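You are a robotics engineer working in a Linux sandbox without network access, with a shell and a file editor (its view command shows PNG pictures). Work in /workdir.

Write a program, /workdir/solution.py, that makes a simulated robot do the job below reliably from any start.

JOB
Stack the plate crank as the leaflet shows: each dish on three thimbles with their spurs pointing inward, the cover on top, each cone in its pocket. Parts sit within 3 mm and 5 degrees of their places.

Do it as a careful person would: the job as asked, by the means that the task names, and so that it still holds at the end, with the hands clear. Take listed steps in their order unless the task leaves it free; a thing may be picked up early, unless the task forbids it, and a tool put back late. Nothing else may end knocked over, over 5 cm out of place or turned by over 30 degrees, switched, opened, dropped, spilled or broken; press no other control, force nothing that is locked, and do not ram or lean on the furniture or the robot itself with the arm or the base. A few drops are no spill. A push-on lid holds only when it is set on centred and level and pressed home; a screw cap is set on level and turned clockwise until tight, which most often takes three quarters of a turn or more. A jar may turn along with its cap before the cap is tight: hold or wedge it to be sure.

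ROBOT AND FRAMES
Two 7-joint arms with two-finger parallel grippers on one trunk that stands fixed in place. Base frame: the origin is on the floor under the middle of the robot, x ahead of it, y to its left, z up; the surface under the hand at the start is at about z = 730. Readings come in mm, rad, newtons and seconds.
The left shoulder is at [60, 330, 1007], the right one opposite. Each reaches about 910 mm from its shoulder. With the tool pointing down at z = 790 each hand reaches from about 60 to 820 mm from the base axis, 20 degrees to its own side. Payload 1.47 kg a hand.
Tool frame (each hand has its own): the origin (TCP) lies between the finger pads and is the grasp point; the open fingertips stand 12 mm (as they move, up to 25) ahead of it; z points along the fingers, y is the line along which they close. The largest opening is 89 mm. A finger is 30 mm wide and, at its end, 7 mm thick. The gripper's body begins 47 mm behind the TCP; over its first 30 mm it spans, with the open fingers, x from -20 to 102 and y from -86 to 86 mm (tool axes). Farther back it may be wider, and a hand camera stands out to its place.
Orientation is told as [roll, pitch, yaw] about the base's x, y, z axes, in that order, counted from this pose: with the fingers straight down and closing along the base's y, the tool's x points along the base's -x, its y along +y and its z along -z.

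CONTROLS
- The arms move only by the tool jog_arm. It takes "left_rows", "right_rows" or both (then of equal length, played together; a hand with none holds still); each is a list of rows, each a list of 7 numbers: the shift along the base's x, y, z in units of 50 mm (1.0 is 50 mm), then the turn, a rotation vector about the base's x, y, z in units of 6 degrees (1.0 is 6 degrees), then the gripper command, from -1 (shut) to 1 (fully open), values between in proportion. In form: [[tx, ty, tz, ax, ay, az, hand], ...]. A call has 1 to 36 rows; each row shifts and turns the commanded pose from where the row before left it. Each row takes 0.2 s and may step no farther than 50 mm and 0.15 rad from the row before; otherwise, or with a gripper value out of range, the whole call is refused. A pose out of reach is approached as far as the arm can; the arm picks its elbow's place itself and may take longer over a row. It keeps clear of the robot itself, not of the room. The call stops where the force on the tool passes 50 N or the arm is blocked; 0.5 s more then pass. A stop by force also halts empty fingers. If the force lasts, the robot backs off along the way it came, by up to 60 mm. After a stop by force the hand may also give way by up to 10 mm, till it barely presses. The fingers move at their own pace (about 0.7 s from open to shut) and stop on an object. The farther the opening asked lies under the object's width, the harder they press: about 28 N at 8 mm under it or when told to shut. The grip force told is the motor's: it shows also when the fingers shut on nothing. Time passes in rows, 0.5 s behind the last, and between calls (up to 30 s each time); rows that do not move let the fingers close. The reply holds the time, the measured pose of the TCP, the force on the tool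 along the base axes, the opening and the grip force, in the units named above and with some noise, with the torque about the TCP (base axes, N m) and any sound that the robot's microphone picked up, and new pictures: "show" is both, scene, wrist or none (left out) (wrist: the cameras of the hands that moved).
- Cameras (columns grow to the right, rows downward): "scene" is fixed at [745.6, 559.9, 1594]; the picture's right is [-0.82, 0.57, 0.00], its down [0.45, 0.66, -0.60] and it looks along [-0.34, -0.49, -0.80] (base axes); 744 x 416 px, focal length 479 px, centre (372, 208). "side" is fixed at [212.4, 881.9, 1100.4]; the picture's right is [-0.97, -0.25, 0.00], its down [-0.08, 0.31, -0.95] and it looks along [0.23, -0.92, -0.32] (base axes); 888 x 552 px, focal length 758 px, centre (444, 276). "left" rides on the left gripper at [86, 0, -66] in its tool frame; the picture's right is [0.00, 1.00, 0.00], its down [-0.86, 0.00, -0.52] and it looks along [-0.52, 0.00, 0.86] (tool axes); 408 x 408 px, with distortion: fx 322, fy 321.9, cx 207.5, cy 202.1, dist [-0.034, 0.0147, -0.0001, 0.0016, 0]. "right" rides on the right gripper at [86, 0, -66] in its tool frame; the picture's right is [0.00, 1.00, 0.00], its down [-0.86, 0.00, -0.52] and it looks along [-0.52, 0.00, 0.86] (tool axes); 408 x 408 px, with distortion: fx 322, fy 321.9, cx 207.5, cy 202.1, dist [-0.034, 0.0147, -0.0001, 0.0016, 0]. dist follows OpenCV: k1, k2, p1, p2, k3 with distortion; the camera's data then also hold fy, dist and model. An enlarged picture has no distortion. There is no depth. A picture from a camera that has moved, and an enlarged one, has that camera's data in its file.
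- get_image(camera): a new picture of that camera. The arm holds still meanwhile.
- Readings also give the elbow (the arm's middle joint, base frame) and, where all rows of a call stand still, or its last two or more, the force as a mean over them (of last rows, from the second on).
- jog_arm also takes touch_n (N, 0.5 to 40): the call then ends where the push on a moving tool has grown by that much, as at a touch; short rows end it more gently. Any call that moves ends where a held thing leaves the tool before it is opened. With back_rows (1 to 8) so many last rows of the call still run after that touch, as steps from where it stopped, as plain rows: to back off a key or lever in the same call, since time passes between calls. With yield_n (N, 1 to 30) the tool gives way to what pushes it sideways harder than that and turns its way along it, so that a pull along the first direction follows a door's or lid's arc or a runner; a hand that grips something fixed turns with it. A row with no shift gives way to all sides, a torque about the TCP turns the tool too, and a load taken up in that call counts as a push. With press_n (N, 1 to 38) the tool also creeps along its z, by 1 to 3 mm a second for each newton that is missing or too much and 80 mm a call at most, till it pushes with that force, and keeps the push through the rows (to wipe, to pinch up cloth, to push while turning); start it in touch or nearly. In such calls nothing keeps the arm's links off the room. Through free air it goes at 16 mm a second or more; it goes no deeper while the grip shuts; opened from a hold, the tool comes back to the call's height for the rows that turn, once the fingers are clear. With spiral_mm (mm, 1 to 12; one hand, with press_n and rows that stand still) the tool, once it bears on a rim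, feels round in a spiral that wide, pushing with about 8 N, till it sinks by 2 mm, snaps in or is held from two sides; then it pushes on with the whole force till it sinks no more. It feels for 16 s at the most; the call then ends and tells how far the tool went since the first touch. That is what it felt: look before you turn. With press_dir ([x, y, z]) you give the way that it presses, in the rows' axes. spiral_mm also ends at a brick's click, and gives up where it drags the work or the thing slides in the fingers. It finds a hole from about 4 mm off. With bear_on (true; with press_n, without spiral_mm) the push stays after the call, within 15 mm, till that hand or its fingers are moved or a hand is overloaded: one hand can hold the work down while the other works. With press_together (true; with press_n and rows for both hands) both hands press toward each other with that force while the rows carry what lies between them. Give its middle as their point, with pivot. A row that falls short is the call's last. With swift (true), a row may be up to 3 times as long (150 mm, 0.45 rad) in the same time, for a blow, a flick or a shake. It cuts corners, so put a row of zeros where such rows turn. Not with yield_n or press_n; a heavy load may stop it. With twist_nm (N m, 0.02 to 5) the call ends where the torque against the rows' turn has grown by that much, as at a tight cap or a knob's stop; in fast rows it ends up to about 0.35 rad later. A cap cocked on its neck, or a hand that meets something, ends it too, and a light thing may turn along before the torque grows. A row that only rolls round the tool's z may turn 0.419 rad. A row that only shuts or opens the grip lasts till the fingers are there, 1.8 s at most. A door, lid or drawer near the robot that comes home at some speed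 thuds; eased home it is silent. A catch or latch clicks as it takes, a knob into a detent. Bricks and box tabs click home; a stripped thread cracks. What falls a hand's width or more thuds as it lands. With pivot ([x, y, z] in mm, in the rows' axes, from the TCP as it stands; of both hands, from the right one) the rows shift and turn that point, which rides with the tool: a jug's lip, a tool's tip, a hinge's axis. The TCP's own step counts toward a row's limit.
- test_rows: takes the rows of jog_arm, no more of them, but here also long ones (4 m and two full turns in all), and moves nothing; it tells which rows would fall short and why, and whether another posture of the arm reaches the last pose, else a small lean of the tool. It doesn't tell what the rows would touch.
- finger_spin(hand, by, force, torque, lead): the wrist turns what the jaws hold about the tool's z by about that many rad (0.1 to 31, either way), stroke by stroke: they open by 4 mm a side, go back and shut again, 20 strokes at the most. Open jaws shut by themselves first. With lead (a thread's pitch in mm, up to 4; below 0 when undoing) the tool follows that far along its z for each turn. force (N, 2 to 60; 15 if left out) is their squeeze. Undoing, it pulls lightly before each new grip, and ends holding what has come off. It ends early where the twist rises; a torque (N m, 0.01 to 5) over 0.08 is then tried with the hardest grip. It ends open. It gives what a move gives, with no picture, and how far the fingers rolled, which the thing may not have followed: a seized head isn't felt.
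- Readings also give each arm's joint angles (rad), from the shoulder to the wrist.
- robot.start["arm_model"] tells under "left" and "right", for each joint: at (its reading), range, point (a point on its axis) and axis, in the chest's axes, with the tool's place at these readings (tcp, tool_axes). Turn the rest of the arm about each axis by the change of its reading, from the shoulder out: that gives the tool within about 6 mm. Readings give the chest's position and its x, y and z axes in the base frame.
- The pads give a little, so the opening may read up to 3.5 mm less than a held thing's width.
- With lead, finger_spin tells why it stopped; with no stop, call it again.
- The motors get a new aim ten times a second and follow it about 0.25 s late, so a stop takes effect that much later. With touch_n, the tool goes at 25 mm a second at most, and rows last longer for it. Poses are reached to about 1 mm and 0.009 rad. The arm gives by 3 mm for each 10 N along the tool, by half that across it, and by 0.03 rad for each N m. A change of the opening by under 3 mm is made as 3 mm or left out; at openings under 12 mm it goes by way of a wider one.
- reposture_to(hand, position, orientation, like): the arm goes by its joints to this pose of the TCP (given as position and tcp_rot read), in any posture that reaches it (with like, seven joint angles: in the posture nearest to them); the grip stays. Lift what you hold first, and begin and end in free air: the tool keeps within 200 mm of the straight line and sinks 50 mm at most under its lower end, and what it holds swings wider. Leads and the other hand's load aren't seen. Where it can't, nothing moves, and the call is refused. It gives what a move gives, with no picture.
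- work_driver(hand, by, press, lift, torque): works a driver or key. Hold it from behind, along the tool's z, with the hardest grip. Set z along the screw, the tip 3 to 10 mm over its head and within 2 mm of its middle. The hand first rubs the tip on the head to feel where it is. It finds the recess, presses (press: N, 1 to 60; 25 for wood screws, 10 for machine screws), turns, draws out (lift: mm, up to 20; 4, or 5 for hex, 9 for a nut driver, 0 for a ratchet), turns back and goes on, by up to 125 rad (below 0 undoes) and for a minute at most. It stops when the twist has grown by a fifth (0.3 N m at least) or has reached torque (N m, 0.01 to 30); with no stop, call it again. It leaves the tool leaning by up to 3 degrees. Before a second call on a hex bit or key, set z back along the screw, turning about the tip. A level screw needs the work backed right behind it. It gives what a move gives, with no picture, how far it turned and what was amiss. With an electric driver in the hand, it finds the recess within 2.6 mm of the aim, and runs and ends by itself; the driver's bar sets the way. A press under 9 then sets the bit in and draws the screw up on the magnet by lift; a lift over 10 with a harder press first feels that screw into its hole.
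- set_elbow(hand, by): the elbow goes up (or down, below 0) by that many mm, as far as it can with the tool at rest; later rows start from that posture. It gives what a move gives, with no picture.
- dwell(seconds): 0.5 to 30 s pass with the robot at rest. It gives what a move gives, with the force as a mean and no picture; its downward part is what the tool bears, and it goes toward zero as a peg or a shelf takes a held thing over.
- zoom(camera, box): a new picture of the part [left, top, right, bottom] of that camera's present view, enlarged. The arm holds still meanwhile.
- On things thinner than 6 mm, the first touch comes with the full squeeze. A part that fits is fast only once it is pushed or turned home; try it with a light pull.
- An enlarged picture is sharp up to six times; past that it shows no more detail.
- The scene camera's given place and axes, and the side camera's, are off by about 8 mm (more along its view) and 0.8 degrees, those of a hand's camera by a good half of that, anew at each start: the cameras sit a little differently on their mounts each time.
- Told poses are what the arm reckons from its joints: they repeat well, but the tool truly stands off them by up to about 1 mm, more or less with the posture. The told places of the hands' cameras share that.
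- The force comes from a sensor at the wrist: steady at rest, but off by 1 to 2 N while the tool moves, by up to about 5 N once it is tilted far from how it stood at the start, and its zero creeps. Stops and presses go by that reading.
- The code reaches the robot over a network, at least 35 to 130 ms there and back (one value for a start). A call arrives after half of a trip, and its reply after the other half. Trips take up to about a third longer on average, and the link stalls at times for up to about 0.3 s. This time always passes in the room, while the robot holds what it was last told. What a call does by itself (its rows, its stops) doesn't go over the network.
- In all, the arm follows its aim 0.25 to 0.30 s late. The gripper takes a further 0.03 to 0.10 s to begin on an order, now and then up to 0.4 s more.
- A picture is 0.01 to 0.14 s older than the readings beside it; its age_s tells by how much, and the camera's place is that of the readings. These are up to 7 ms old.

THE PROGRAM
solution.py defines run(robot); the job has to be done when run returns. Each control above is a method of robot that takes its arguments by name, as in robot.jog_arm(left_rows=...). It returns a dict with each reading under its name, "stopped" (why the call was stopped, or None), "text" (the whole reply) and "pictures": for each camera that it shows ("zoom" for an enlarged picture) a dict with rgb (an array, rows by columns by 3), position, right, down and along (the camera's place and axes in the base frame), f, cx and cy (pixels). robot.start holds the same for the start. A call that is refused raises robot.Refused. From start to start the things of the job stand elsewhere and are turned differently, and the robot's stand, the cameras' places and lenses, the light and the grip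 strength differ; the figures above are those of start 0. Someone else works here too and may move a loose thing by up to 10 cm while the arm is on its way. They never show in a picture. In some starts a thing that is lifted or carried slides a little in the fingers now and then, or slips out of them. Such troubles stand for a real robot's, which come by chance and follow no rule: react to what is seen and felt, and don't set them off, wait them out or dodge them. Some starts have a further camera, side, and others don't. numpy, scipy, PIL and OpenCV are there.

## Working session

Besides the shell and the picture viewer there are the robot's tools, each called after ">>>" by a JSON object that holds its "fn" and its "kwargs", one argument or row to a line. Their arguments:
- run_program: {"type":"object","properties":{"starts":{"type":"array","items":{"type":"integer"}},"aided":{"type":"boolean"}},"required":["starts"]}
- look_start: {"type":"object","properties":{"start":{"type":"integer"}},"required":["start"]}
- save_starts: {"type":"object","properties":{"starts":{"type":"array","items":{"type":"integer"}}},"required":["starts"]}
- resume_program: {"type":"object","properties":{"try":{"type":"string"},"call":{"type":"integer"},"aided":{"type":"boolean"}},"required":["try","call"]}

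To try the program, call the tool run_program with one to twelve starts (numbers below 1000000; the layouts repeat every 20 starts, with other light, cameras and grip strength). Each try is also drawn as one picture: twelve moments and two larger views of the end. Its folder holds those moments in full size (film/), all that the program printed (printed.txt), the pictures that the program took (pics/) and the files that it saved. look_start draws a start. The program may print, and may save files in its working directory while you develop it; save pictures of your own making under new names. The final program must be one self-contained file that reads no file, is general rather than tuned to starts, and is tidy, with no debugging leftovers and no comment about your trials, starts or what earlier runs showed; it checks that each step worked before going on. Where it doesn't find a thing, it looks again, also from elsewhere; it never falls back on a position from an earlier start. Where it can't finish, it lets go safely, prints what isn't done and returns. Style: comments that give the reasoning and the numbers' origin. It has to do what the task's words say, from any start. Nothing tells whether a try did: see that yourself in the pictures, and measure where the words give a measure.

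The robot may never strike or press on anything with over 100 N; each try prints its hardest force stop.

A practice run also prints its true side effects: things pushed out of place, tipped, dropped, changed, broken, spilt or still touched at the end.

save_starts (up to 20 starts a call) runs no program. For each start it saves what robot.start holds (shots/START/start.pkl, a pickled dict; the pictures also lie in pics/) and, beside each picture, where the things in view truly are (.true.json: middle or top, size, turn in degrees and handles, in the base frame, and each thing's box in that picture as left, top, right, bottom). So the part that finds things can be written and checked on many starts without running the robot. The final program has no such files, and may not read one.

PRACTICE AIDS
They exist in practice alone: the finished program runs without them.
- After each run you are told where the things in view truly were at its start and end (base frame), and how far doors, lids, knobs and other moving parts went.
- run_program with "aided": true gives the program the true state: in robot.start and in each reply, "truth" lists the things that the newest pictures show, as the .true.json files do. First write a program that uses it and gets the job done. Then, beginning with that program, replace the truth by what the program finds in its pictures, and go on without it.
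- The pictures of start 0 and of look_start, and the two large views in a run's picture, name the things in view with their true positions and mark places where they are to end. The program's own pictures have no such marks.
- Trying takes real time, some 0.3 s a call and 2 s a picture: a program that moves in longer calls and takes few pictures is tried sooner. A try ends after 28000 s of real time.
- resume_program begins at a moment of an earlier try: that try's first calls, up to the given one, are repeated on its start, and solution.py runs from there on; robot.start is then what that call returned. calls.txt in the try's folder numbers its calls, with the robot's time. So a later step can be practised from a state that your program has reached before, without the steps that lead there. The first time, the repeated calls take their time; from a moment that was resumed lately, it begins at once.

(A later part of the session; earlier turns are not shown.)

>>> {"fn": "run_program", "kwargs": {
  "starts": [100,101,102,103,104,105,106,107,108,109]
}}

```text
start 100: the program ran to its end; ended at 836 s after 507 calls; force stops 0; side effects: none; picture: runs/035_start100/film.png
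truly, at the start (base frame, mm): crank base middle [466.0, -35.0, 754.0], turned -90.0 degrees; kiln thimble middle [376.0, -196.0, 761.0], turned 95.0 degrees; kiln thimble middle [453.0, -201.0, 761.0], turned 132.0 degrees; kiln thimble middle [541.0, -159.0, 761.0], turned 118.0 degrees; glazed dish middle [379.0, 321.0, 750.0], turned -54.0 degrees; kiln thimble middle [352.0, -288.0, 761.0], turned 169.0 degrees; kiln thimble middle [592.0, -229.0, 761.0], turned -114.0 degrees; kiln thimble middle [469.0, -285.0, 761.0], turned 169.0 degrees; glazed dish middle [515.0, 155.0, 750.0], turned -90.0 degrees; kiln thimble middle [589.0, -347.0, 761.0], turned 171.0 degrees; kiln thimble middle [674.0, -374.0, 761.0], turned -115.0 degrees; kiln thimble middle [654.0, -290.0, 761.0], turned 19.0 degrees; glazed dish middle [390.0, 155.0, 750.0], turned -90.0 degrees; kiln thimble middle [466.0, -356.0, 761.0], turned 71.0 degrees; kiln thimble middle [452.0, -415.0, 761.0], turned 115.0 degrees; kiln thimble middle [403.0, -295.0, 761.0], turned 171.0 degrees
truly, at the end (base frame, mm): crank base middle [467.0, -35.0, 754.0], turned -90.0 degrees; kiln thimble middle [457.0, 8.0, 777.0], turned -150.0 degrees; kiln thimble middle [530.0, -35.0, 777.0], turned 90.0 degrees; kiln thimble middle [457.0, -77.0, 777.0], turned -30.0 degrees; glazed dish middle [482.0, -35.0, 775.0], turned -72.0 degrees; kiln thimble middle [456.0, -77.0, 837.0], turned -29.0 degrees; kiln thimble middle [456.0, -76.0, 807.0], turned -30.0 degrees; kiln thimble middle [531.0, -35.0, 807.0], turned 88.0 degrees; glazed dish middle [481.0, -34.0, 805.0], turned -133.0 degrees; kiln thimble middle [457.0, 7.0, 837.0], turned -150.0 degrees; kiln thimble middle [457.0, 7.0, 867.0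], turned -150.0 degrees; kiln thimble middle [530.0, -35.0, 837.0], turned 89.0 degrees; glazed dish middle [481.0, -35.0, 835.0], turned -163.0 degrees; kiln thimble middle [457.0, -77.0, 867.0], turned -30.0 degrees; kiln thimble middle [530.0, -35.0, 867.0], turned 90.0 degrees; kiln thimble middle [457.0, 8.0, 807.0], turned -150.0 degrees
Trying again: the blue dish isn't where it was seen.
The thimble stopped 4.0 mm above its seat; aiming again.
The crank is stacked.

start 101: the program ran to its end; ended at 690 s after 453 calls; force stops 0; side effects: none; picture: runs/035_start101/film.png
truly, at the start (base frame, mm): crank base middle [376.0, 40.0, 754.0], turned 93.0 degrees; kiln thimble middle [245.0, -158.0, 761.0], turned 15.0 degrees; kiln thimble middle [383.0, -91.0, 761.0], turned -19.0 degrees; kiln thimble middle [266.0, -88.0, 761.0], turned 95.0 degrees; glazed dish middle [267.0, 408.0, 750.0], turned 108.0 degrees; kiln thimble middle [297.0, -219.0, 761.0], turned 39.0 degrees; kiln thimble middle [355.0, -224.0, 761.0], turned 143.0 degrees; kiln thimble middle [458.0, -222.0, 761.0], turned 43.0 degrees; glazed dish middle [415.0, 205.0, 750.0], turned -90.0 degrees; kiln thimble middle [277.0, -293.0, 761.0], turned 117.0 degrees; kiln thimble middle [366.0, -317.0, 761.0], turned 118.0 degrees; kiln thimble middle [475.0, -372.0, 761.0], turned 77.0 degrees; glazed dish middle [290.0, 205.0, 750.0], turned -90.0 degrees; kiln thimble middle [567.0, -304.0, 761.0], turned 158.0 degrees; kiln thimble middle [280.0, -383.0, 761.0], turned 134.0 degrees; kiln thimble middle [557.0, -389.0, 761.0], turned 78.0 degrees
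truly, at the end (base frame, mm): crank base middle [376.0, 40.0, 754.0], turned 93.0 degrees; kiln thimble middle [388.0, -2.0, 777.0], turned 33.0 degrees; kiln thimble middle [384.0, 82.0, 777.0], turned 152.0 degrees; kiln thimble middle [312.0, 37.0, 777.0], turned -87.0 degrees; glazed dish middle [361.0, 39.0, 775.0], turned 97.0 degrees; kiln thimble middle [312.0, 37.0, 807.0], turned -88.0 degrees; kiln thimble middle [384.0, 82.0, 807.0], turned 153.0 degrees; kiln thimble middle [388.0, -2.0, 807.0], turned 32.0 degrees; glazed dish middle [362.0, 39.0, 805.0], turned 167.0 degrees; kiln thimble middle [385.0, 82.0, 837.0], turned 153.0 degrees; kiln thimble middle [313.0, 38.0, 837.0], turned -87.0 degrees; kiln thimble middle [313.0, 38.0, 867.0], turned -87.0 degrees; glazed dish middle [362.0, 39.0, 835.0], turned 2.0 degrees; kiln thimble middle [388.0, -2.0, 837.0], turned 33.0 degrees; kiln thimble middle [385.0, 82.0, 867.0], turned 152.0 degrees; kiln thimble middle [389.0, -2.0, 867.0], turned 31.0 degrees
The crank is stacked.

start 102: the program ran to its end; ended at 795 s after 488 calls; force stops 0; side effects: none; picture: runs/035_start102/film.png
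truly, at the start (base frame, mm): crank base middle [417.0, -185.0, 754.0], turned -90.0 degrees; kiln thimble middle [319.0, -329.0, 761.0], turned 140.0 degrees; kiln thimble middle [430.0, -365.0, 761.0], turned 27.0 degrees; kiln thimble middle [498.0, -370.0, 761.0], turned 96.0 degrees; glazed dish middle [285.0, 110.0, 750.0], turned 180.0 degrees; kiln thimble middle [327.0, -419.0, 761.0], turned 106.0 degrees; kiln thimble middle [405.0, -424.0, 761.0], turned 143.0 degrees; kiln thimble middle [478.0, -423.0, 761.0], turned 130.0 degrees; glazed dish middle [465.0, 5.0, 750.0], turned -90.0 degrees; kiln thimble middle [625.0, -480.0, 761.0], turned -79.0 degrees; kiln thimble middle [323.0, -556.0, 761.0], turned 140.0 degrees; kiln thimble middle [463.0, -492.0, 761.0], turned -158.0 degrees; glazed dish middle [340.0, 5.0, 750.0], turned -90.0 degrees; kiln thimble middle [588.0, -575.0, 761.0], turned -109.0 degrees; kiln thimble middle [330.0, -471.0, 761.0], turned 49.0 degrees; kiln thimble middle [452.0, -576.0, 761.0], turned 177.0 degrees
truly, at the end (base frame, mm): crank base middle [417.0, -185.0, 754.0], turned -90.0 degrees; kiln thimble middle [407.0, -227.0, 777.0], turned -30.0 degrees; kiln thimble middle [480.0, -185.0, 777.0], turned 90.0 degrees; kiln thimble middle [407.0, -142.0, 777.0], turned -150.0 degrees; glazed dish middle [431.0, -185.0, 775.0], turned 176.0 degrees; kiln thimble middle [407.0, -142.0, 807.0], turned -150.0 degrees; kiln thimble middle [408.0, -227.0, 807.0], turned -30.0 degrees; kiln thimble middle [481.0, -185.0, 807.0], turned 90.0 degrees; glazed dish middle [432.0, -185.0, 805.0], turned -136.0 degrees; kiln thimble middle [407.0, -143.0, 837.0], turned -150.0 degrees; kiln thimble middle [407.0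, -227.0, 867.0], turned -30.0 degrees; kiln thimble middle [407.0, -227.0, 837.0], turned -30.0 degrees; glazed dish middle [432.0, -186.0, 835.0], turned -88.0 degrees; kiln thimble middle [408.0, -143.0, 867.0], turned -151.0 degrees; kiln thimble middle [481.0, -185.0, 837.0], turned 89.0 degrees; kiln thimble middle [480.0, -185.0, 867.0], turned 89.0 degrees
Trying again: the blue dish isn't where it was seen.
The crank is stacked.

start 103: the program ran to its end; ended at 733 s after 475 calls; force stops 0; side effects: none; picture: runs/035_start103/film.png
truly, at the start (base frame, mm): crank base middle [454.0, -105.0, 754.0], turned -7.0 degrees; kiln thimble middle [355.0, -343.0, 761.0], turned 145.0 degrees; kiln thimble middle [373.0, -284.0, 761.0], turned 82.0 degrees; kiln thimble middle [597.0, -172.0, 761.0], turned -118.0 degrees; glazed dish middle [382.0, 233.0, 750.0], turned 90.0 degrees; kiln thimble middle [405.0, -359.0, 761.0], turned -7.0 degrees; kiln thimble middle [475.0, -363.0, 761.0], turned 12.0 degrees; kiln thimble middle [535.0, -302.0, 761.0], turned 143.0 degrees; glazed dish middle [524.0, 58.0, 750.0], turned -91.0 degrees; kiln thimble middle [374.0, -436.0, 761.0], turned 116.0 degrees; kiln thimble middle [506.0, -439.0, 761.0], turned 172.0 degrees; kiln thimble middle [627.0, -540.0, 761.0], turned 152.0 degrees; glazed dish middle [399.0, 61.0, 750.0], turned -91.0 degrees; kiln thimble middle [556.0, -435.0, 761.0], turned 160.0 degrees; kiln thimble middle [662.0, -460.0, 761.0], turned -104.0 degrees; kiln thimble middle [339.0, -515.0, 761.0], turned 163.0 degrees
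truly, at the end (base frame, mm): crank base middle [454.0, -105.0, 754.0], turned -7.0 degrees; kiln thimble middle [496.0, -119.0, 807.0], turned 52.0 degrees; kiln thimble middle [463.0, -42.0, 777.0], turned 173.0 degrees; kiln thimble middle [495.0, -120.0, 777.0], turned 53.0 degrees; glazed dish middle [456.0, -89.0, 775.0], turned -173.0 degrees; kiln thimble middle [463.0, -41.0, 807.0], turned 173.0 degrees; kiln thimble middle [412.0, -109.0, 807.0], turned -68.0 degrees; kiln thimble middle [411.0, -109.0, 777.0], turned -66.0 degrees; glazed dish middle [457.0, -90.0, 805.0], turned -159.0 degrees; kiln thimble middle [463.0, -42.0, 837.0], turned 173.0 degrees; kiln thimble middle [495.0, -119.0, 837.0], turned 52.0 degrees; kiln thimble middle [411.0, -108.0, 867.0], turned -67.0 degrees; glazed dish middle [457.0, -90.0, 835.0], turned -70.0 degrees; kiln thimble middle [412.0, -108.0, 837.0], turned -67.0 degrees; kiln thimble middle [495.0, -119.0, 867.0], turned 52.0 degrees; kiln thimble middle [463.0, -41.0, 867.0], turned 173.0 degrees
The crank is stacked.

start 104: the program ran to its end; ended at 734 s after 474 calls; force stops 0; side effects: none; picture: runs/035_start104/film.png
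truly, at the start (base frame, mm): crank base middle [495.0, -95.0, 754.0], turned 21.0 degrees; kiln thimble middle [426.0, -246.0, 761.0], turned 95.0 degrees; kiln thimble middle [637.0, -69.0, 761.0], turned -178.0 degrees; kiln thimble middle [585.0, -320.0, 761.0], turned -168.0 degrees; glazed dish middle [431.0, 301.0, 750.0], turned 8.0 degrees; kiln thimble middle [647.0, -296.0, 761.0], turned -119.0 degrees; kiln thimble middle [501.0, -282.0, 761.0], turned 173.0 degrees; kiln thimble middle [483.0, -339.0, 761.0], turned 157.0 degrees; glazed dish middle [565.0, 105.0, 750.0], turned -90.0 degrees; kiln thimble middle [411.0, -376.0, 761.0], turned 151.0 degrees; kiln thimble middle [507.0, -405.0, 761.0], turned 103.0 degrees; kiln thimble middle [558.0, -412.0, 761.0], turned -169.0 degrees; glazed dish middle [440.0, 105.0, 750.0], turned -90.0 degrees; kiln thimble middle [411.0, -472.0, 761.0], turned -132.0 degrees; kiln thimble middle [652.0, -350.0, 761.0], turned -140.0 degrees; kiln thimble middle [602.0, -437.0, 761.0], turned -168.0 degrees
truly, at the end (base frame, mm): crank base middle [496.0, -95.0, 754.0], turned 21.0 degrees; kiln thimble middle [473.0, -36.0, 777.0], turned -159.0 degrees; kiln thimble middle [539.0, -89.0, 777.0], turned 81.0 degrees; kiln thimble middle [539.0, -90.0, 807.0], turned 81.0 degrees; glazed dish middle [490.0, -82.0, 775.0], turned -77.0 degrees; kiln thimble middle [460.0, -119.0, 777.0], turned -38.0 degrees; kiln thimble middle [473.0, -36.0, 807.0], turned -159.0 degrees; glazed dish middle [491.0, -83.0, 805.0], turned -23.0 degrees; kiln thimble middle [540.0, -90.0, 837.0], turned 82.0 degrees; kiln thimble middle [460.0, -119.0, 837.0], turned -39.0 degrees; kiln thimble middle [539.0, -90.0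, 867.0], turned 81.0 degrees; glazed dish middle [491.0, -82.0, 835.0], turned -146.0 degrees; kiln thimble middle [461.0, -120.0, 867.0], turned -40.0 degrees; kiln thimble middle [474.0, -36.0, 837.0], turned -159.0 degrees; kiln thimble middle [474.0, -37.0, 867.0], turned -159.0 degrees; glazed dish middle [492.0, -82.0, 865.0], turned -89.0 degrees
The crank is stacked.

start 105: the program ran to its end; ended at 746 s after 472 calls; force stops 0; side effects: none; picture: runs/035_start105/film.png
truly, at the start (base frame, mm): crank base middle [366.0, -85.0, 754.0], turned -90.0 degrees; kiln thimble middle [415.0, -220.0, 761.0], turned 8.0 degrees; kiln thimble middle [353.0, -251.0, 761.0], turned 132.0 degrees; kiln thimble middle [486.0, -217.0, 761.0], turned -135.0 degrees; glazed dish middle [257.0, 261.0, 750.0], turned -89.0 degrees; kiln thimble middle [292.0, -297.0, 761.0], turned 115.0 degrees; kiln thimble middle [375.0, -316.0, 761.0], turned 90.0 degrees; kiln thimble middle [438.0, -308.0, 761.0], turned 63.0 degrees; glazed dish middle [415.0, 105.0, 750.0], turned -90.0 degrees; kiln thimble middle [277.0, -393.0, 761.0], turned 117.0 degrees; kiln thimble middle [463.0, -443.0, 761.0], turned 130.0 degrees; kiln thimble middle [549.0, -381.0, 761.0], turned -22.0 degrees; glazed dish middle [301.0, 98.0, 750.0], turned -173.0 degrees; kiln thimble middle [239.0, -479.0, 761.0], turned -122.0 degrees; kiln thimble middle [353.0, -440.0, 761.0], turned -52.0 degrees; kiln thimble middle [439.0, -376.0, 761.0], turned 165.0 degrees
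truly, at the end (base frame, mm): crank base middle [367.0, -85.0, 754.0], turned -90.0 degrees; kiln thimble middle [357.0, -127.0, 777.0], turned -30.0 degrees; kiln thimble middle [357.0, -42.0, 777.0], turned -150.0 degrees; kiln thimble middle [431.0, -85.0, 777.0], turned 89.0 degrees; glazed dish middle [382.0, -85.0, 775.0], turned 148.0 degrees; kiln thimble middle [357.0, -127.0, 807.0], turned -29.0 degrees; kiln thimble middle [431.0, -85.0, 807.0], turned 89.0 degrees; kiln thimble middle [357.0, -42.0, 807.0], turned -150.0 degrees; glazed dish middle [383.0, -85.0, 805.0], turned -108.0 degrees; kiln thimble middle [431.0, -85.0, 837.0], turned 90.0 degrees; kiln thimble middle [431.0, -84.0, 867.0], turned 90.0 degrees; kiln thimble middle [357.0, -42.0, 837.0], turned -150.0 degrees; glazed dish middle [382.0, -84.0, 835.0], turned -111.0 degrees; kiln thimble middle [357.0, -42.0, 867.0], turned -150.0 degrees; kiln thimble middle [358.0, -128.0, 867.0], turned -30.0 degrees; kiln thimble middle [358.0, -127.0, 837.0], turned -29.0 degrees
The crank is stacked.

start 106: the program ran to its end; ended at 838 s after 483 calls; force stops 0; side effects: none; picture: runs/035_start106/film.png
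truly, at the start (base frame, mm): crank base middle [417.0, -85.0, 754.0], turned -90.0 degrees; kiln thimble middle [322.0, -270.0, 761.0], turned -113.0 degrees; kiln thimble middle [410.0, -226.0, 761.0], turned -128.0 degrees; kiln thimble middle [481.0, -220.0, 761.0], turned 55.0 degrees; glazed dish middle [327.0, 261.0, 750.0], turned 134.0 degrees; kiln thimble middle [421.0, -328.0, 761.0], turned -107.0 degrees; kiln thimble middle [544.0, -178.0, 761.0], turned -154.0 degrees; kiln thimble middle [495.0, -301.0, 761.0], turned 134.0 degrees; glazed dish middle [590.0, 43.0, 750.0], turned 23.0 degrees; kiln thimble middle [288.0, -433.0, 761.0], turned 153.0 degrees; kiln thimble middle [400.0, -408.0, 761.0], turned 79.0 degrees; kiln thimble middle [308.0, -364.0, 761.0], turned 46.0 degrees; glazed dish middle [340.0, 105.0, 750.0], turned -90.0 degrees; kiln thimble middle [323.0, -491.0, 761.0], turned -164.0 degrees; kiln thimble middle [402.0, -465.0, 761.0], turned 115.0 degrees; kiln thimble middle [548.0, -460.0, 761.0], turned 58.0 degrees
truly, at the end (base frame, mm): crank base middle [417.0, -85.0, 754.0], turned -90.0 degrees; kiln thimble middle [406.0, -126.0, 807.0], turned -29.0 degrees; kiln thimble middle [480.0, -85.0, 777.0], turned 90.0 degrees; kiln thimble middle [407.0, -42.0, 777.0], turned -150.0 degrees; glazed dish middle [431.0, -84.0, 775.0], turned -34.0 degrees; kiln thimble middle [407.0, -42.0, 807.0], turned -150.0 degrees; kiln thimble middle [406.0, -127.0, 777.0], turned -30.0 degrees; kiln thimble middle [481.0, -85.0, 807.0], turned 90.0 degrees; glazed dish middle [431.0, -84.0, 805.0], turned 69.0 degrees; kiln thimble middle [406.0, -42.0, 837.0], turned -150.0 degrees; kiln thimble middle [480.0, -85.0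, 837.0], turned 90.0 degrees; kiln thimble middle [406.0, -127.0, 837.0], turned -30.0 degrees; glazed dish middle [431.0, -84.0, 835.0], turned -121.0 degrees; kiln thimble middle [406.0, -42.0, 867.0], turned -150.0 degrees; kiln thimble middle [406.0, -127.0, 867.0], turned -29.0 degrees; kiln thimble middle [480.0, -84.0, 867.0], turned 89.0 degrees
The crank is stacked.

start 107: the program ran to its end; ended at 470 s after 256 calls; force stops 0; side effects: none; picture: runs/035_start107/film.png
truly, at the start (base frame, mm): crank base middle [542.0, -58.0, 754.0], turned -176.0 degrees; kiln thimble middle [403.0, -33.0, 761.0], turned 156.0 degrees; kiln thimble middle [359.0, -205.0, 761.0], turned 56.0 degrees; kiln thimble middle [426.0, -235.0, 761.0], turned 15.0 degrees; glazed dish middle [390.0, 235.0, 750.0], turned -90.0 degrees; kiln thimble middle [354.0, -97.0, 761.0], turned 4.0 degrees; kiln thimble middle [515.0, -243.0, 761.0], turned 91.0 degrees; kiln thimble middle [401.0, -143.0, 761.0], turned 173.0 degrees; glazed dish middle [515.0, 105.0, 750.0], turned -90.0 degrees; kiln thimble middle [381.0, -378.0, 761.0], turned 162.0 degrees; kiln thimble middle [491.0, -493.0, 761.0], turned 162.0 degrees; kiln thimble middle [654.0, -388.0, 761.0], turned 95.0 degrees; glazed dish middle [390.0, 105.0, 750.0], turned -90.0 degrees; kiln thimble middle [404.0, -481.0, 761.0], turned 178.0 degrees; kiln thimble middle [514.0, -346.0, 761.0], turned 18.0 degrees; kiln thimble middle [559.0, -433.0, 761.0], turned -160.0 degrees
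truly, at the end (base frame, mm): crank base middle [542.0, -58.0, 754.0], turned -176.0 degrees; kiln thimble middle [499.0, -51.0, 777.0], turned -116.0 degrees; kiln thimble middle [359.0, -205.0, 761.0], turned 56.0 degrees; kiln thimble middle [426.0, -235.0, 761.0], turned 15.0 degrees; glazed dish middle [493.0, -104.0, 766.0], turned 63.0 degrees; kiln thimble middle [354.0, -97.0, 761.0], turned 4.0 degrees; kiln thimble middle [584.0, -45.0, 777.0], turned 124.0 degrees; kiln thimble middle [547.0, -121.0, 777.0], turned 4.0 degrees; glazed dish middle [515.0, 105.0, 750.0], turned -90.0 degrees; kiln thimble middle [381.0, -378.0, 761.0], turned 162.0 degrees; kiln thimble middle [491.0, -493.0, 761.0], turned 162.0 degrees; kiln thimble middle [654.0, -388.0, 761.0], turned 95.0 degrees; glazed dish middle [390.0, 105.0, 750.0], turned -90.0 degrees; kiln thimble middle [404.0, -481.0, 761.0], turned 178.0 degrees; kiln thimble middle [514.0, -346.0, 761.0], turned 18.0 degrees; kiln thimble middle [559.0, -433.0, 761.0], turned -160.0 degrees
Trying again: the blue dish doesn't show properly in the fingers.
Stopping: no blue dish can be found. Not done: blue dish, thimble, thimble, thimble, green dish, thimble, thimble, thimble, pink dish, thimble, thimble, thimble, white dish, cover, orange cone, yellow cone, purple cone

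start 108: the program ran to its end; ended at 930 s after 549 calls; force stops 0; side effects: none; picture: runs/035_start108/film.png
truly, at the start (base frame, mm): crank base middle [496.0, -13.0, 754.0], turned 92.0 degrees; kiln thimble middle [426.0, -196.0, 761.0], turned 95.0 degrees; kiln thimble middle [501.0, -169.0, 761.0], turned -69.0 degrees; kiln thimble middle [598.0, -173.0, 761.0], turned 144.0 degrees; glazed dish middle [427.0, 309.0, 750.0], turned -82.0 degrees; kiln thimble middle [426.0, -269.0, 761.0], turned 106.0 degrees; kiln thimble middle [505.0, -274.0, 761.0], turned 143.0 degrees; kiln thimble middle [644.0, -72.0, 761.0], turned 179.0 degrees; glazed dish middle [679.0, 144.0, 750.0], turned -5.0 degrees; kiln thimble middle [385.0, -348.0, 761.0], turned 35.0 degrees; kiln thimble middle [486.0, -336.0, 761.0], turned 167.0 degrees; kiln thimble middle [697.0, -444.0, 761.0], turned 123.0 degrees; glazed dish middle [440.0, 155.0, 750.0], turned -90.0 degrees; kiln thimble middle [623.0, -359.0, 761.0], turned -6.0 degrees; kiln thimble middle [720.0, -292.0, 761.0], turned -70.0 degrees; kiln thimble middle [523.0, -442.0, 761.0], turned 128.0 degrees
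truly, at the end (base frame, mm): crank base middle [496.0, -13.0, 754.0], turned 92.0 degrees; kiln thimble middle [508.0, -55.0, 777.0], turned 32.0 degrees; kiln thimble middle [504.0, 30.0, 777.0], turned 152.0 degrees; kiln thimble middle [504.0, 30.0, 807.0], turned 153.0 degrees; glazed dish middle [481.0, -13.0, 775.0], turned 24.0 degrees; kiln thimble middle [508.0, -54.0, 807.0], turned 32.0 degrees; kiln thimble middle [432.0, -15.0, 807.0], turned -87.0 degrees; kiln thimble middle [432.0, -15.0, 777.0], turned -88.0 degrees; glazed dish middle [481.0, -14.0, 805.0], turned -125.0 degrees; kiln thimble middle [432.0, -16.0, 837.0], turned -89.0 degrees; kiln thimble middle [504.0, 30.0, 837.0], turned 153.0 degrees; kiln thimble middle [508.0, -55.0, 867.0], turned 33.0 degrees; glazed dish middle [481.0, -14.0, 835.0], turned -106.0 degrees; kiln thimble middle [503.0, 29.0, 867.0], turned 152.0 degrees; kiln thimble middle [508.0, -54.0, 837.0], turned 32.0 degrees; kiln thimble middle [433.0, -15.0, 867.0], turned -88.0 degrees
The crank is stacked.

start 109: the program ran to its end; ended at 812 s after 478 calls; force stops 0; side effects: none; picture: runs/035_start109/film.png
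truly, at the start (base frame, mm): crank base middle [456.0, -170.0, 754.0], turned -80.0 degrees; kiln thimble middle [314.0, -321.0, 761.0], turned 178.0 degrees; kiln thimble middle [403.0, -310.0, 761.0], turned 133.0 degrees; kiln thimble middle [476.0, -307.0, 761.0], turned 120.0 degrees; glazed dish middle [328.0, 273.0, 750.0], turned 99.0 degrees; kiln thimble middle [326.0, -379.0, 761.0], turned 107.0 degrees; kiln thimble middle [405.0, -383.0, 761.0], turned 144.0 degrees; kiln thimble middle [478.0, -381.0, 761.0], turned 131.0 degrees; glazed dish middle [564.0, 1.0, 750.0], turned -172.0 degrees; kiln thimble middle [328.0, -452.0, 761.0], turned 118.0 degrees; kiln thimble middle [398.0, -446.0, 761.0], turned 128.0 degrees; kiln thimble middle [593.0, -503.0, 761.0], turned -70.0 degrees; glazed dish middle [349.0, 13.0, 750.0], turned -74.0 degrees; kiln thimble middle [329.0, -526.0, 761.0], turned 129.0 degrees; kiln thimble middle [432.0, -533.0, 761.0], turned 96.0 degrees; kiln thimble middle [534.0, -535.0, 761.0], turned -62.0 degrees
truly, at the end (base frame, mm): crank base middle [457.0, -170.0, 754.0], turned -80.0 degrees; kiln thimble middle [454.0, -213.0, 807.0], turned -20.0 degrees; kiln thimble middle [519.0, -159.0, 777.0], turned 100.0 degrees; kiln thimble middle [454.0, -213.0, 777.0], turned -20.0 degrees; glazed dish middle [471.0, -166.0, 775.0], turned -42.0 degrees; kiln thimble middle [440.0, -129.0, 807.0], turned -140.0 degrees; kiln thimble middle [520.0, -158.0, 807.0], turned 99.0 degrees; kiln thimble middle [440.0, -129.0, 777.0], turned -140.0 degrees; glazed dish middle [471.0, -167.0, 805.0], turned 151.0 degrees; kiln thimble middle [520.0, -159.0, 837.0], turned 100.0 degrees; kiln thimble middle [455.0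, -212.0, 837.0], turned -20.0 degrees; kiln thimble middle [441.0, -129.0, 837.0], turned -140.0 degrees; glazed dish middle [471.0, -166.0, 835.0], turned -80.0 degrees; kiln thimble middle [440.0, -128.0, 867.0], turned -140.0 degrees; kiln thimble middle [454.0, -212.0, 867.0], turned -19.0 degrees; kiln thimble middle [520.0, -158.0, 867.0], turned 99.0 degrees
The crank is stacked.
```

View /workdir/runs/035_start107/film.png

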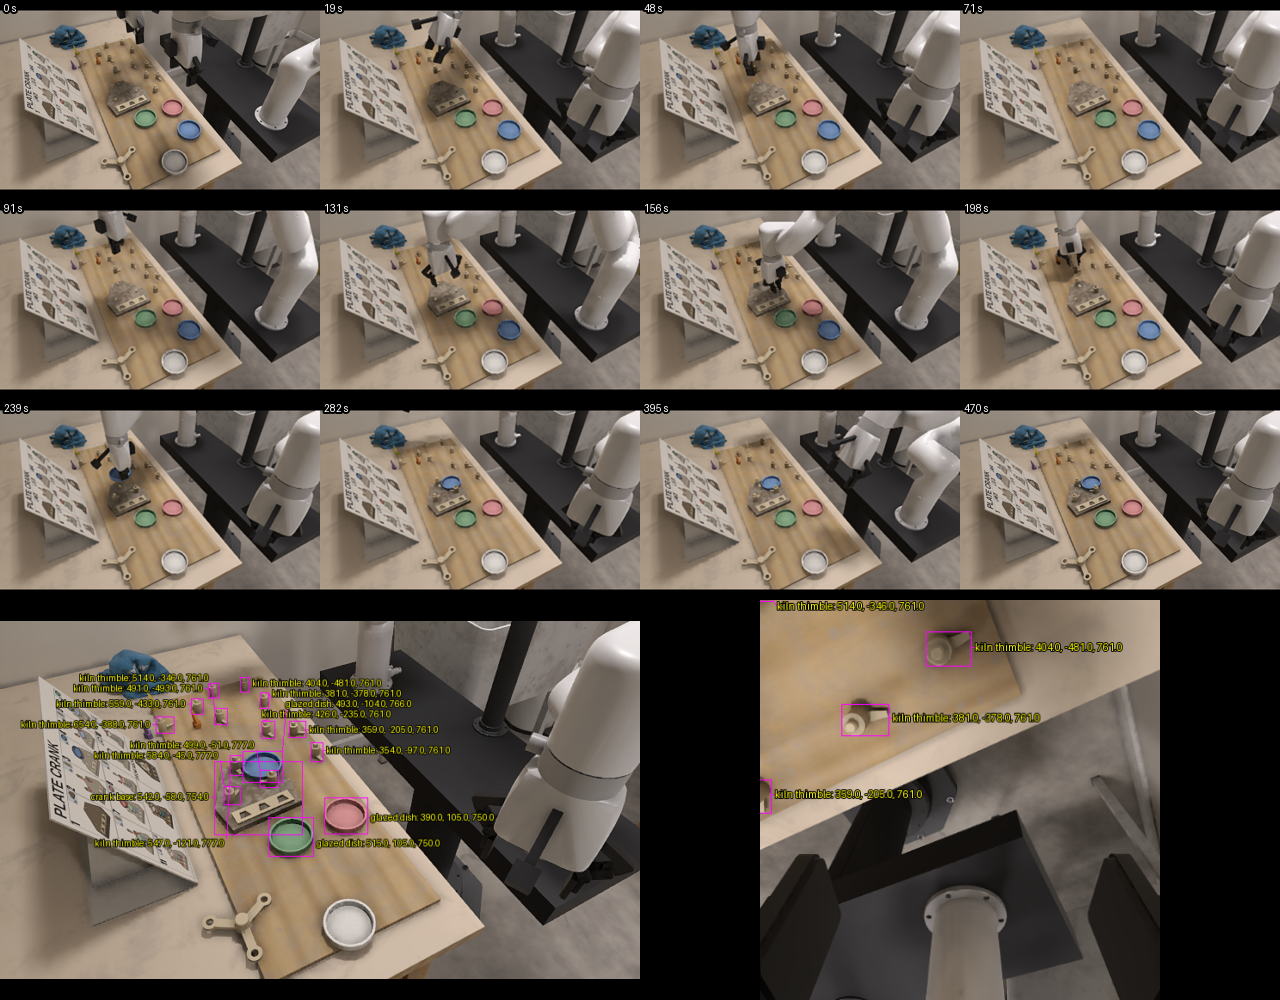

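```bash
cd /workdir; ls runs/035_start107 runs/035_start107/pics | head -150 | tr '\n' ' '; echo; sed -n 120,200p runs/035_start107/calls.txt | cut -c1-200
```

```text
runs/035_start107: calls.txt film film.png pics printed.txt solution.py  runs/035_start107/pics: 000_left.json 000_left.png 000_right.json 000_right.png 000_scene.json 000_scene.png 000_side.json 000_side.png 009_zoom.json 009_zoom.png 013_zoom.json 013_zoom.png 015_zoom.json 015_zoom.png 017_zoom.json 017_zoom.png 020_zoom.json 020_zoom.png 023_zoom.json 023_zoom.png 033_zoom.json 033_zoom.png 038_zoom.json 038_zoom.png 042_zoom.json 042_zoom.png 047_zoom.json 047_zoom.png 050_zoom.json 050_zoom.png 059_zoom.json 059_zoom.png 061_zoom.json 061_zoom.png 064_zoom.json 064_zoom.png 066_zoom.json 066_zoom.png 077_zoom.json 077_zoom.png 081_zoom.json 081_zoom.png 085_zoom.json 085_zoom.png 089_zoom.json 089_zoom.png 095_zoom.json 095_zoom.png 103_zoom.json 103_zoom.png 110_zoom.json 110_zoom.png 115_zoom.json 115_zoom.png 124_zoom.json 124_zoom.png 130_zoom.json 130_zoom.png 137_zoom.json 137_zoom.png 149_zoom.json 149_zoom.png 155_zoom.json 155_zoom.png 162_zoom.json 162_zoom.png 171_zoom.json 171_zoom.png 176_zoom.json 176_zoom.png 179_zoom.json 179_zoom.png 182_zoom.json 182_zoom.png 184_zoom.json 184_zoom.png 186_zoom.json 186_zoom.png 190_zoom.json 190_zoom.png 193_zoom.json 193_zoom.png 195_zoom.json 195_zoom.png 197_zoom.json 197_zoom.png 199_zoom.json 199_zoom.png 202_zoom.json 202_zoom.png 210_zoom.json 210_zoom.png 213_zoom.json 213_zoom.png 215_zoom.json 215_zoom.png 217_zoom.json 217_zoom.png 225_zoom.json 225_zoom.png 227_zoom.json 227_zoom.png 229_zoom.json 229_zoom.png 231_zoom.json 231_zoom.png 234_zoom.json 234_zoom.png 237_zoom.json 237_zoom.png 244_zoom.json 244_zoom.png 246_zoom.json 246_zoom.png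 248_zoom.json 248_zoom.png 251_zoom.json 251_zoom.png 259_zoom.json 259_zoom.png 262_zoom.json 262_zoom.png 264_zoom.json 264_zoom.png 267_zoom.json 267_zoom.png 270_zoom.json 270_zoom.png 274_zoom.json 274_zoom.png 281_zoom.json 281_zoom.png 284_zoom.json 284_zoom.png 286_zoom.json 286_zoom.png 288_zoom.json 288_zoom.png 
120 205.4 s set_elbow
121 207.2 s jog_arm
122 208.6 s set_elbow
123 209.8 s jog_arm
124 209.9 s zoom
125 211.3 s jog_arm
126 212.3 s jog_arm
127 215.7 s jog_arm
128 216.7 s jog_arm
129 217.9 s jog_arm
130 217.9 s zoom
131 218.4 s test_rows
132 219.5 s jog_arm
133 225.1 s jog_arm
134 226.6 s set_elbow
135 227.6 s jog_arm
136 227.7 s zoom
137 228.8 s jog_arm
138 232.0 s jog_arm
139 233.0 s jog_arm
140 234.0 s jog_arm
141 235.7 s jog_arm
142 239.5 s jog_arm
143 240.7 s jog_arm
144 240.8 s zoom
145 241.7 s jog_arm
146 242.7 s jog_arm
147 243.8 s jog_arm
148 246.8 s jog_arm
149 246.9 s zoom
150 253.4 s jog_arm
151 253.5 s zoom
152 256.7 s jog_arm
153 261.1 s jog_arm
154 261.2 s zoom
155 262.6 s jog_arm
156 262.7 s zoom
157 264.2 s jog_arm
158 264.2 s zoom
159 265.6 s jog_arm
160 267.3 s jog_arm
161 267.4 s zoom
162 268.5 s set_elbow
163 270.5 s jog_arm
164 270.6 s zoom
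165 272.6 s jog_arm
166 272.7 s zoom
167 274.7 s jog_arm
168 274.8 s zoom
169 276.7 s jog_arm
170 276.8 s zoom
171 278.4 s set_elbow
172 280.5 s jog_arm
173 280.6 s zoom
174 281.6 s jog_arm
175 283.6 s jog_arm
176 284.9 s set_elbow
177 287.0 s jog_arm
178 288.0 s set_elbow
179 289.0 s jog_arm
180 289.1 s zoom
181 290.1 s set_elbow
182 292.1 s jog_arm
183 292.2 s zoom
184 294.0 s jog_arm
185 294.1 s zoom
186 296.2 s jog_arm
187 296.3 s zoom
188 327.3 s jog_arm
189 328.3 s set_elbow
190 330.7 s jog_arm
191 334.1 s jog_arm
192 336.2 s set_elbow
193 337.2 s jog_arm
194 337.3 s zoom
195 339.3 s jog_arm
196 339.4 s zoom
197 341.3 s jog_arm
198 341.4 s zoom
199 343.4 s jog_arm
200 343.5 s zoom
```

```bash
cd /workdir; python3 - <<'E'
import cv2,numpy as np
r='runs/035_start107/pics/'
ims=[]
for n in (155,162,171,176,179,182,184,186):
    im=cv2.resize(cv2.imread(f'{r}{n}_zoom.png'),(450,450),interpolation=cv2.INTER_AREA)
    cv2.putText(im,str(n),(4,16),0,0.6,(0,255,255),1); ims.append(im)
cv2.imwrite('pics/a.png',np.vstack([np.hstack(ims[:4]),np.hstack(ims[4:])]))
E
cat dev/debug.py; ls dev; cat dev/lib.py
```

```text
# ======== development hooks ========
import pickle, sys, time, builtins
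_LOG=[]; _VIEWS=[]; _T=[0.0]; _TRUTH=[None]; _N=[0]; _OUT=[]
def _d(*a): _OUT.append(f'[{_N[0]} {_T[0]:.0f}s] '+' '.join(str(x) for x in a))
_print=print
def print(*a): _print(f'[{_N[0]}]',*a); _d('!!',*a)
def _ps(T): return f'({T[0,3]:.1f},{T[1,3]:.1f},{T[2,3]:.1f}) y{yaw_of(T):.1f} t{tilt_of(T):.1f}'
def _st(s): return f'd({s[0]:.1f},{s[1]:.1f},{s[2]:.1f}|'+','.join(f'{a:.1f}' for a in np.degrees(s[3:]))+')'
class _Robot:
    def __init__(s,r): s._r=r; s.start=r.start; s.Refused=r.Refused
    def __getattr__(s,n):
        f=getattr(s._r,n)
        def g(**k):
            r=f(**k); _N[0]+=1; _T[0]=r.get('time_s',_T[0])
            if r.get('truth'): _TRUTH[0]=r['truth']
            if r.get('stopped') and 'spiral_mm' not in k and ('touch_n' not in k or 'touch' not in r['stopped']): _d('STOP',r['stopped'],[(r[h+'_position'],r[h+'_opening']) for h in('left','right') if h+'_rows' in k])
            if 'spiral_mm' in k: _d('SPIRAL',r['text'][r['text'].find('right_elbow'):].replace('\n',' ')[35:400])
            for key in r:
                if 'sound' in key or 'heard' in key: _d('SOUND',key,r[key])
                if 'fall short' in key: _d('short',str(r[key])[:170])
            return r
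        return g
def _wrap(cls,name,after):
    f=getattr(cls,name) if cls else globals()[name]
    def g(*a,**k):
        t=time.process_time(); r=f(*a,**k); after(r,time.process_time()-t,*a,**k); return r
    setattr(cls,name,g) if cls else globals().__setitem__(name,g)
def _look(v,t,h,*a,**k):
    v.n=len(_VIEWS); _VIEWS.append(dict(call=_N[0],f=v.f,centre=v.centre,told_tool=v.told_tool,opening=h.opening,side=h.side,mount=h.mount,told_mount=h.told_mount,offset=h.offset,cast=h.cast,truth=_TRUTH[0]))
_wrap(Hand,'look',_look)
def _bf(r,t,thing,starts,views,spread,others,*a,**k):
    who=sys._getframe(2).f_code.co_name; _d(' ',who,f'v{views[0].n}',thing,f'q{r:.2f}',_ps(thing.pose),_st(np.kron(np.eye(2),(a[1] if len(a)>1 else np.eye(3)).T)@step_between(starts[0],thing.pose)),f'n{len(starts)}')
    _LOG.append((who,views[0].n,r,[(thing.kind,thing.pose)],[(o.kind,o.pose) for o in others],starts[0]))
_wrap(None,'best_fit',_bf)
_fit=fit
def fit(things,views,spread,others=(),*a,**k):
    p=things[0].pose; r=_fit(things,views,spread,others,*a,**k); who=sys._getframe(1).f_code.co_name
    if who in('measure_stack','calibrate','<genexpr>','find_one','weigh'):
        if who in('measure_stack','calibrate') or who=='find_one' and r[0]>.45: _d(' ',who,f'v{views[0].n}',things[0],f'q{r[0]:.2f} L{r[1]:.0f}',_ps(things[0].pose),_st(step_between(p,things[0].pose)))
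        if who=='measure_stack': _LOG.append((who,views[0].n,r[0],[(o.kind,o.pose) for o in things],[(o.kind,o.pose) for o in others],p))
    return r
_wrap(Hand,'feel',lambda r,t,h,goal,n,s,**k:_d('  feel',r,_st(step_between(goal,h.pose)),h.force,h.opening))
_wrap(Hand,'fingers',lambda r,t,h,o:_d('  fingers',o,h.opening,h.force))
def _plan(m,t,job,thing,goals,placing,chk=True):
    if not chk: return
    if m: _d('plan',thing,_ps(thing.pose),m.hand.side,f'cost {m.cost:.1f} to {_ps(m.goal)} L{np.degrees(norm(yaw_and_lean(m.start@m.grasp.tool)[1])):.0f}/{np.degrees(norm(yaw_and_lean(m.goal@m.grasp.tool)[1])):.0f} w{m.grasp.width} az{wrap(yaw_and_lean(m.grasp.tool)[0]-180):.0f} lean{np.degrees(np.arcsin(m.grasp.tool[2,0])):.0f} at{m.grasp.tool[:3,3].round()} tw {m.hand.twist(m.start@m.grasp.tool):.0f}/{m.hand.twist(m.goal@m.grasp.tool):.0f} {t:.1f}s')
    else: _d('plan',thing,_ps(thing.pose),'NONE',f'{t:.1f}s')
_wrap(Job,'plan',_plan)
_wrap(Bench,'take_stock',lambda r,t,b,*a,**k:_d('stock',f'{t:.0f}s',', '.join(f'{x} {x.pose[:3,3].round()}'+(f' t{tilt_of(x.pose):.0f}' if tilt_of(x.pose)>2 else '') for x in b.loose)))
_JOB=[]
_wrap(Job,'__init__',lambda r,t,j,*a:_JOB.append(j))
_run=run
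def run(robot):
    try: _run(_Robot(robot))
    finally:
        j=_JOB[0]; open('debug.txt','w').write('\n'.join(_OUT)+'\n')
        pickle.dump(dict(log=_LOG,views=_VIEWS,things=[(t.kind,t.colour,t.pose) for t in [j.bench.board]+j.bench.standing() if t]),open('debug.pkl','wb'))
_wrap(Hand,'press_down',lambda r,t,h,n,s:_d('  press',s.round(1),h.pose[:3,3].round(1),h.force,h.opening))
def _ease(r,t,j,tool,u):
    _d('  eased',j.held,_st(step_between(tool,j.hand.pose)))
_wrap(Job,'ease_in',_ease)
debug.py
ease.py
endm.py
explib.py
explibq.py
f.sh
faults.py
fit2.py
fit3.py
fitdims.py
hand.py
leaf.py
lib.py
mkres.py
ml.py
mz.py
ortho.py
sub.py
survey_run.py
t1.py
t10.py
t11.py
t12.py
t13.py
t2.py
t20.py
t3.py
t4.py
t5.py
t6.py
t7.py
t8.py
t9.py
import glob,pickle,json,sys,time,os
from PIL import Image
for _f in sorted(glob.glob('/workdir/src/*.py')): exec(compile(open(_f).read(),_f,'exec'))
def truth(s):
    t=json.load(open(glob.glob(f'/workdir/shots/{s%20}/pics/*scene.true.json')[0])); t=t if isinstance(t,list) else t.get('things',t)
    out=[]
    for o in t:
        c=np.array(o['centre']); a=o['yaw']+90
        if 'base' in o['name']: out.append(Thing('base',flat(c[0],c[1],742,a-180)@pose((-14.5,0,0))))
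        elif 'thimble' in o['name']: out.append(Thing('thimble',flat(c[0],c[1],742,a)@pose((-9,0,0))))
        else: out.append(Thing('dish',flat(c[0],c[1],742,0)))
    return out
def overlay(view,things,sc=1.0,label='',others=()):
    im=cv2.resize(view.rgb,None,fx=sc,fy=sc,interpolation=cv2.INTER_CUBIC if sc>=1 else cv2.INTER_AREA)
    m=cv2.resize(view.usable,im.shape[1::-1])>.5; im[cv2.morphologyEx(m.astype(np.uint8),cv2.MORPH_GRADIENT,np.ones((2,2)))>0]=(255,0,255)
    if things:
        e=Edges(view,things,others,1.25)
        if e.count:
            for u,w in zip((view.project(e.points)+.5)*sc-.5,e.nearest(.5)[1]): cv2.circle(im,tuple(np.round(u*16).astype(int).tolist()),11,(0,255,255) if w>.3 else (255,0,0),-1,cv2.LINE_AA,4)
    cv2.putText(im,label,(4,14),0,.45,(255,255,0),1); return im
def mont(ims,n,out='/workdir/pics/a.png'):
    ims=list(ims)
    while len(ims)%n: ims.append(0*ims[0])
    Image.fromarray(np.vstack([np.hstack(ims[i:i+n]) for i in range(0,len(ims),n)])).save(out)
def ps(T): return f'({T[0,3]:.1f},{T[1,3]:.1f},{T[2,3]:.1f}) yaw {yaw_of(T):.1f} tilt {tilt_of(T):.1f}'
class FakeHand:
    def __init__(s,d): s.__dict__.update(d); s.opening=89; s.mount_doubt=1.5; s.lens=dict(f=322); s.offset=np.array([0,0,d.get('rise',0)]) if 'offset' not in d else d['offset']; s.cast=d.get('cast',np.zeros(2))
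def mkview(h,v):
    C=v['told_tool']@h.told_mount; h.pose=pose(h.offset)@v['told_tool']
    return View(h,dict(rgb=v['rgb'],f=v['f'],cx=v['centre'][0]+.5,cy=v['centre'][1]+.5,position=C[:3,3],right=C[:3,0],down=C[:3,1],along=C[:3,2]))
SURV=[22,23,24,26,27,30,31,32,34,37,38,39]
def survey(s):
    d=pickle.load(open(glob.glob(f'/workdir/runs/010_start{s}/survey.pkl')[0],'rb')); out={}
    off=d['right']['base'][:3,3]-d['left']['base'][:3,3]
    for side,n in (('right',6),('left',4)):
        h=FakeHand(d[side]['hand'])
        if side=='left':
            for v in d[side]['V']: v['told_tool']=pose(off)@v['told_tool']
        V=[mkview(h,v) for v in d[side]['V']]; out[side]=V[:n]; out[side+'_cal']=V[n:n+4]; out[side+'_leaf']=V[-1]
    out['base']=Thing('base',d['right']['base']); out['all']=out['right']+out['left']; return out
def mosaic(views,z=750,xs=(180,850),ys=(-700,560)):
    X,Y=np.meshgrid(np.arange(xs[1],xs[0],-1.),np.arange(ys[1],ys[0],-1.),indexing='ij'); P=np.stack([X,Y,0*X+z],-1)
    best=np.full(X.shape,1e9); out=np.zeros(X.shape+(3,),np.uint8)
    for v in views:
        uv=v.project(P); d=np.where(sample(v.usable,uv)>.99,norm(P-v.camera[:3,3],axis=-1),1e10); m=d<best; out[m]=sample(v.rgb,uv)[m]; best[m]=d[m]
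    return out
def load(run):
    d=pickle.load(open(glob.glob(f'/workdir/runs/{run}*/debug.pkl')[0],'rb')); d['dir']=glob.glob(f'/workdir/runs/{run}*')[0]
    d['pics']=sorted(glob.glob(d['dir']+'/pics/*_zoom.png'),key=lambda p:int(os.path.basename(p).split('_')[0]))[-len(d['views']):]; return d
def getview(d,n):
    v=dict(d['views'][n]); v['rgb']=np.array(Image.open(d['pics'][n]).convert('RGB'))
    h=FakeHand(dict(mount=v['mount'],told_mount=v['told_mount'],offset=v['offset'],cast=v['cast'])); h.opening=v['opening']; h.mount_doubt=1
    return mkview(h,v)
def show(run,ns,cols=3,size=600,raw=False):
    d=load(run); ims=[]
    for n in ns:
        v=getview(d,n); L=[l for l in d['log'] if l[1]==n]; last={}
        for l in L: last[l[0]]=l
        things=[Thing(k,p) for l in last.values() for k,p in l[3]]
        sc=size/v.rgb.shape[0]
        if raw: ims.append(cv2.resize(v.rgb,(size,size),interpolation=cv2.INTER_AREA))
        ims.append(overlay(v,things,sc,f'v{n} '+' '.join(f'{k} {l[2]:.2f}' for k,l in last.items()))[:size,:size])
    mont(ims,cols)
if __name__=='__main__' and len(sys.argv)>2 and sys.argv[0].endswith('lib.py'):
    show(sys.argv[1],[int(a) for a in sys.argv[2].split(',')],*[int(a) for a in sys.argv[3:]])
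```

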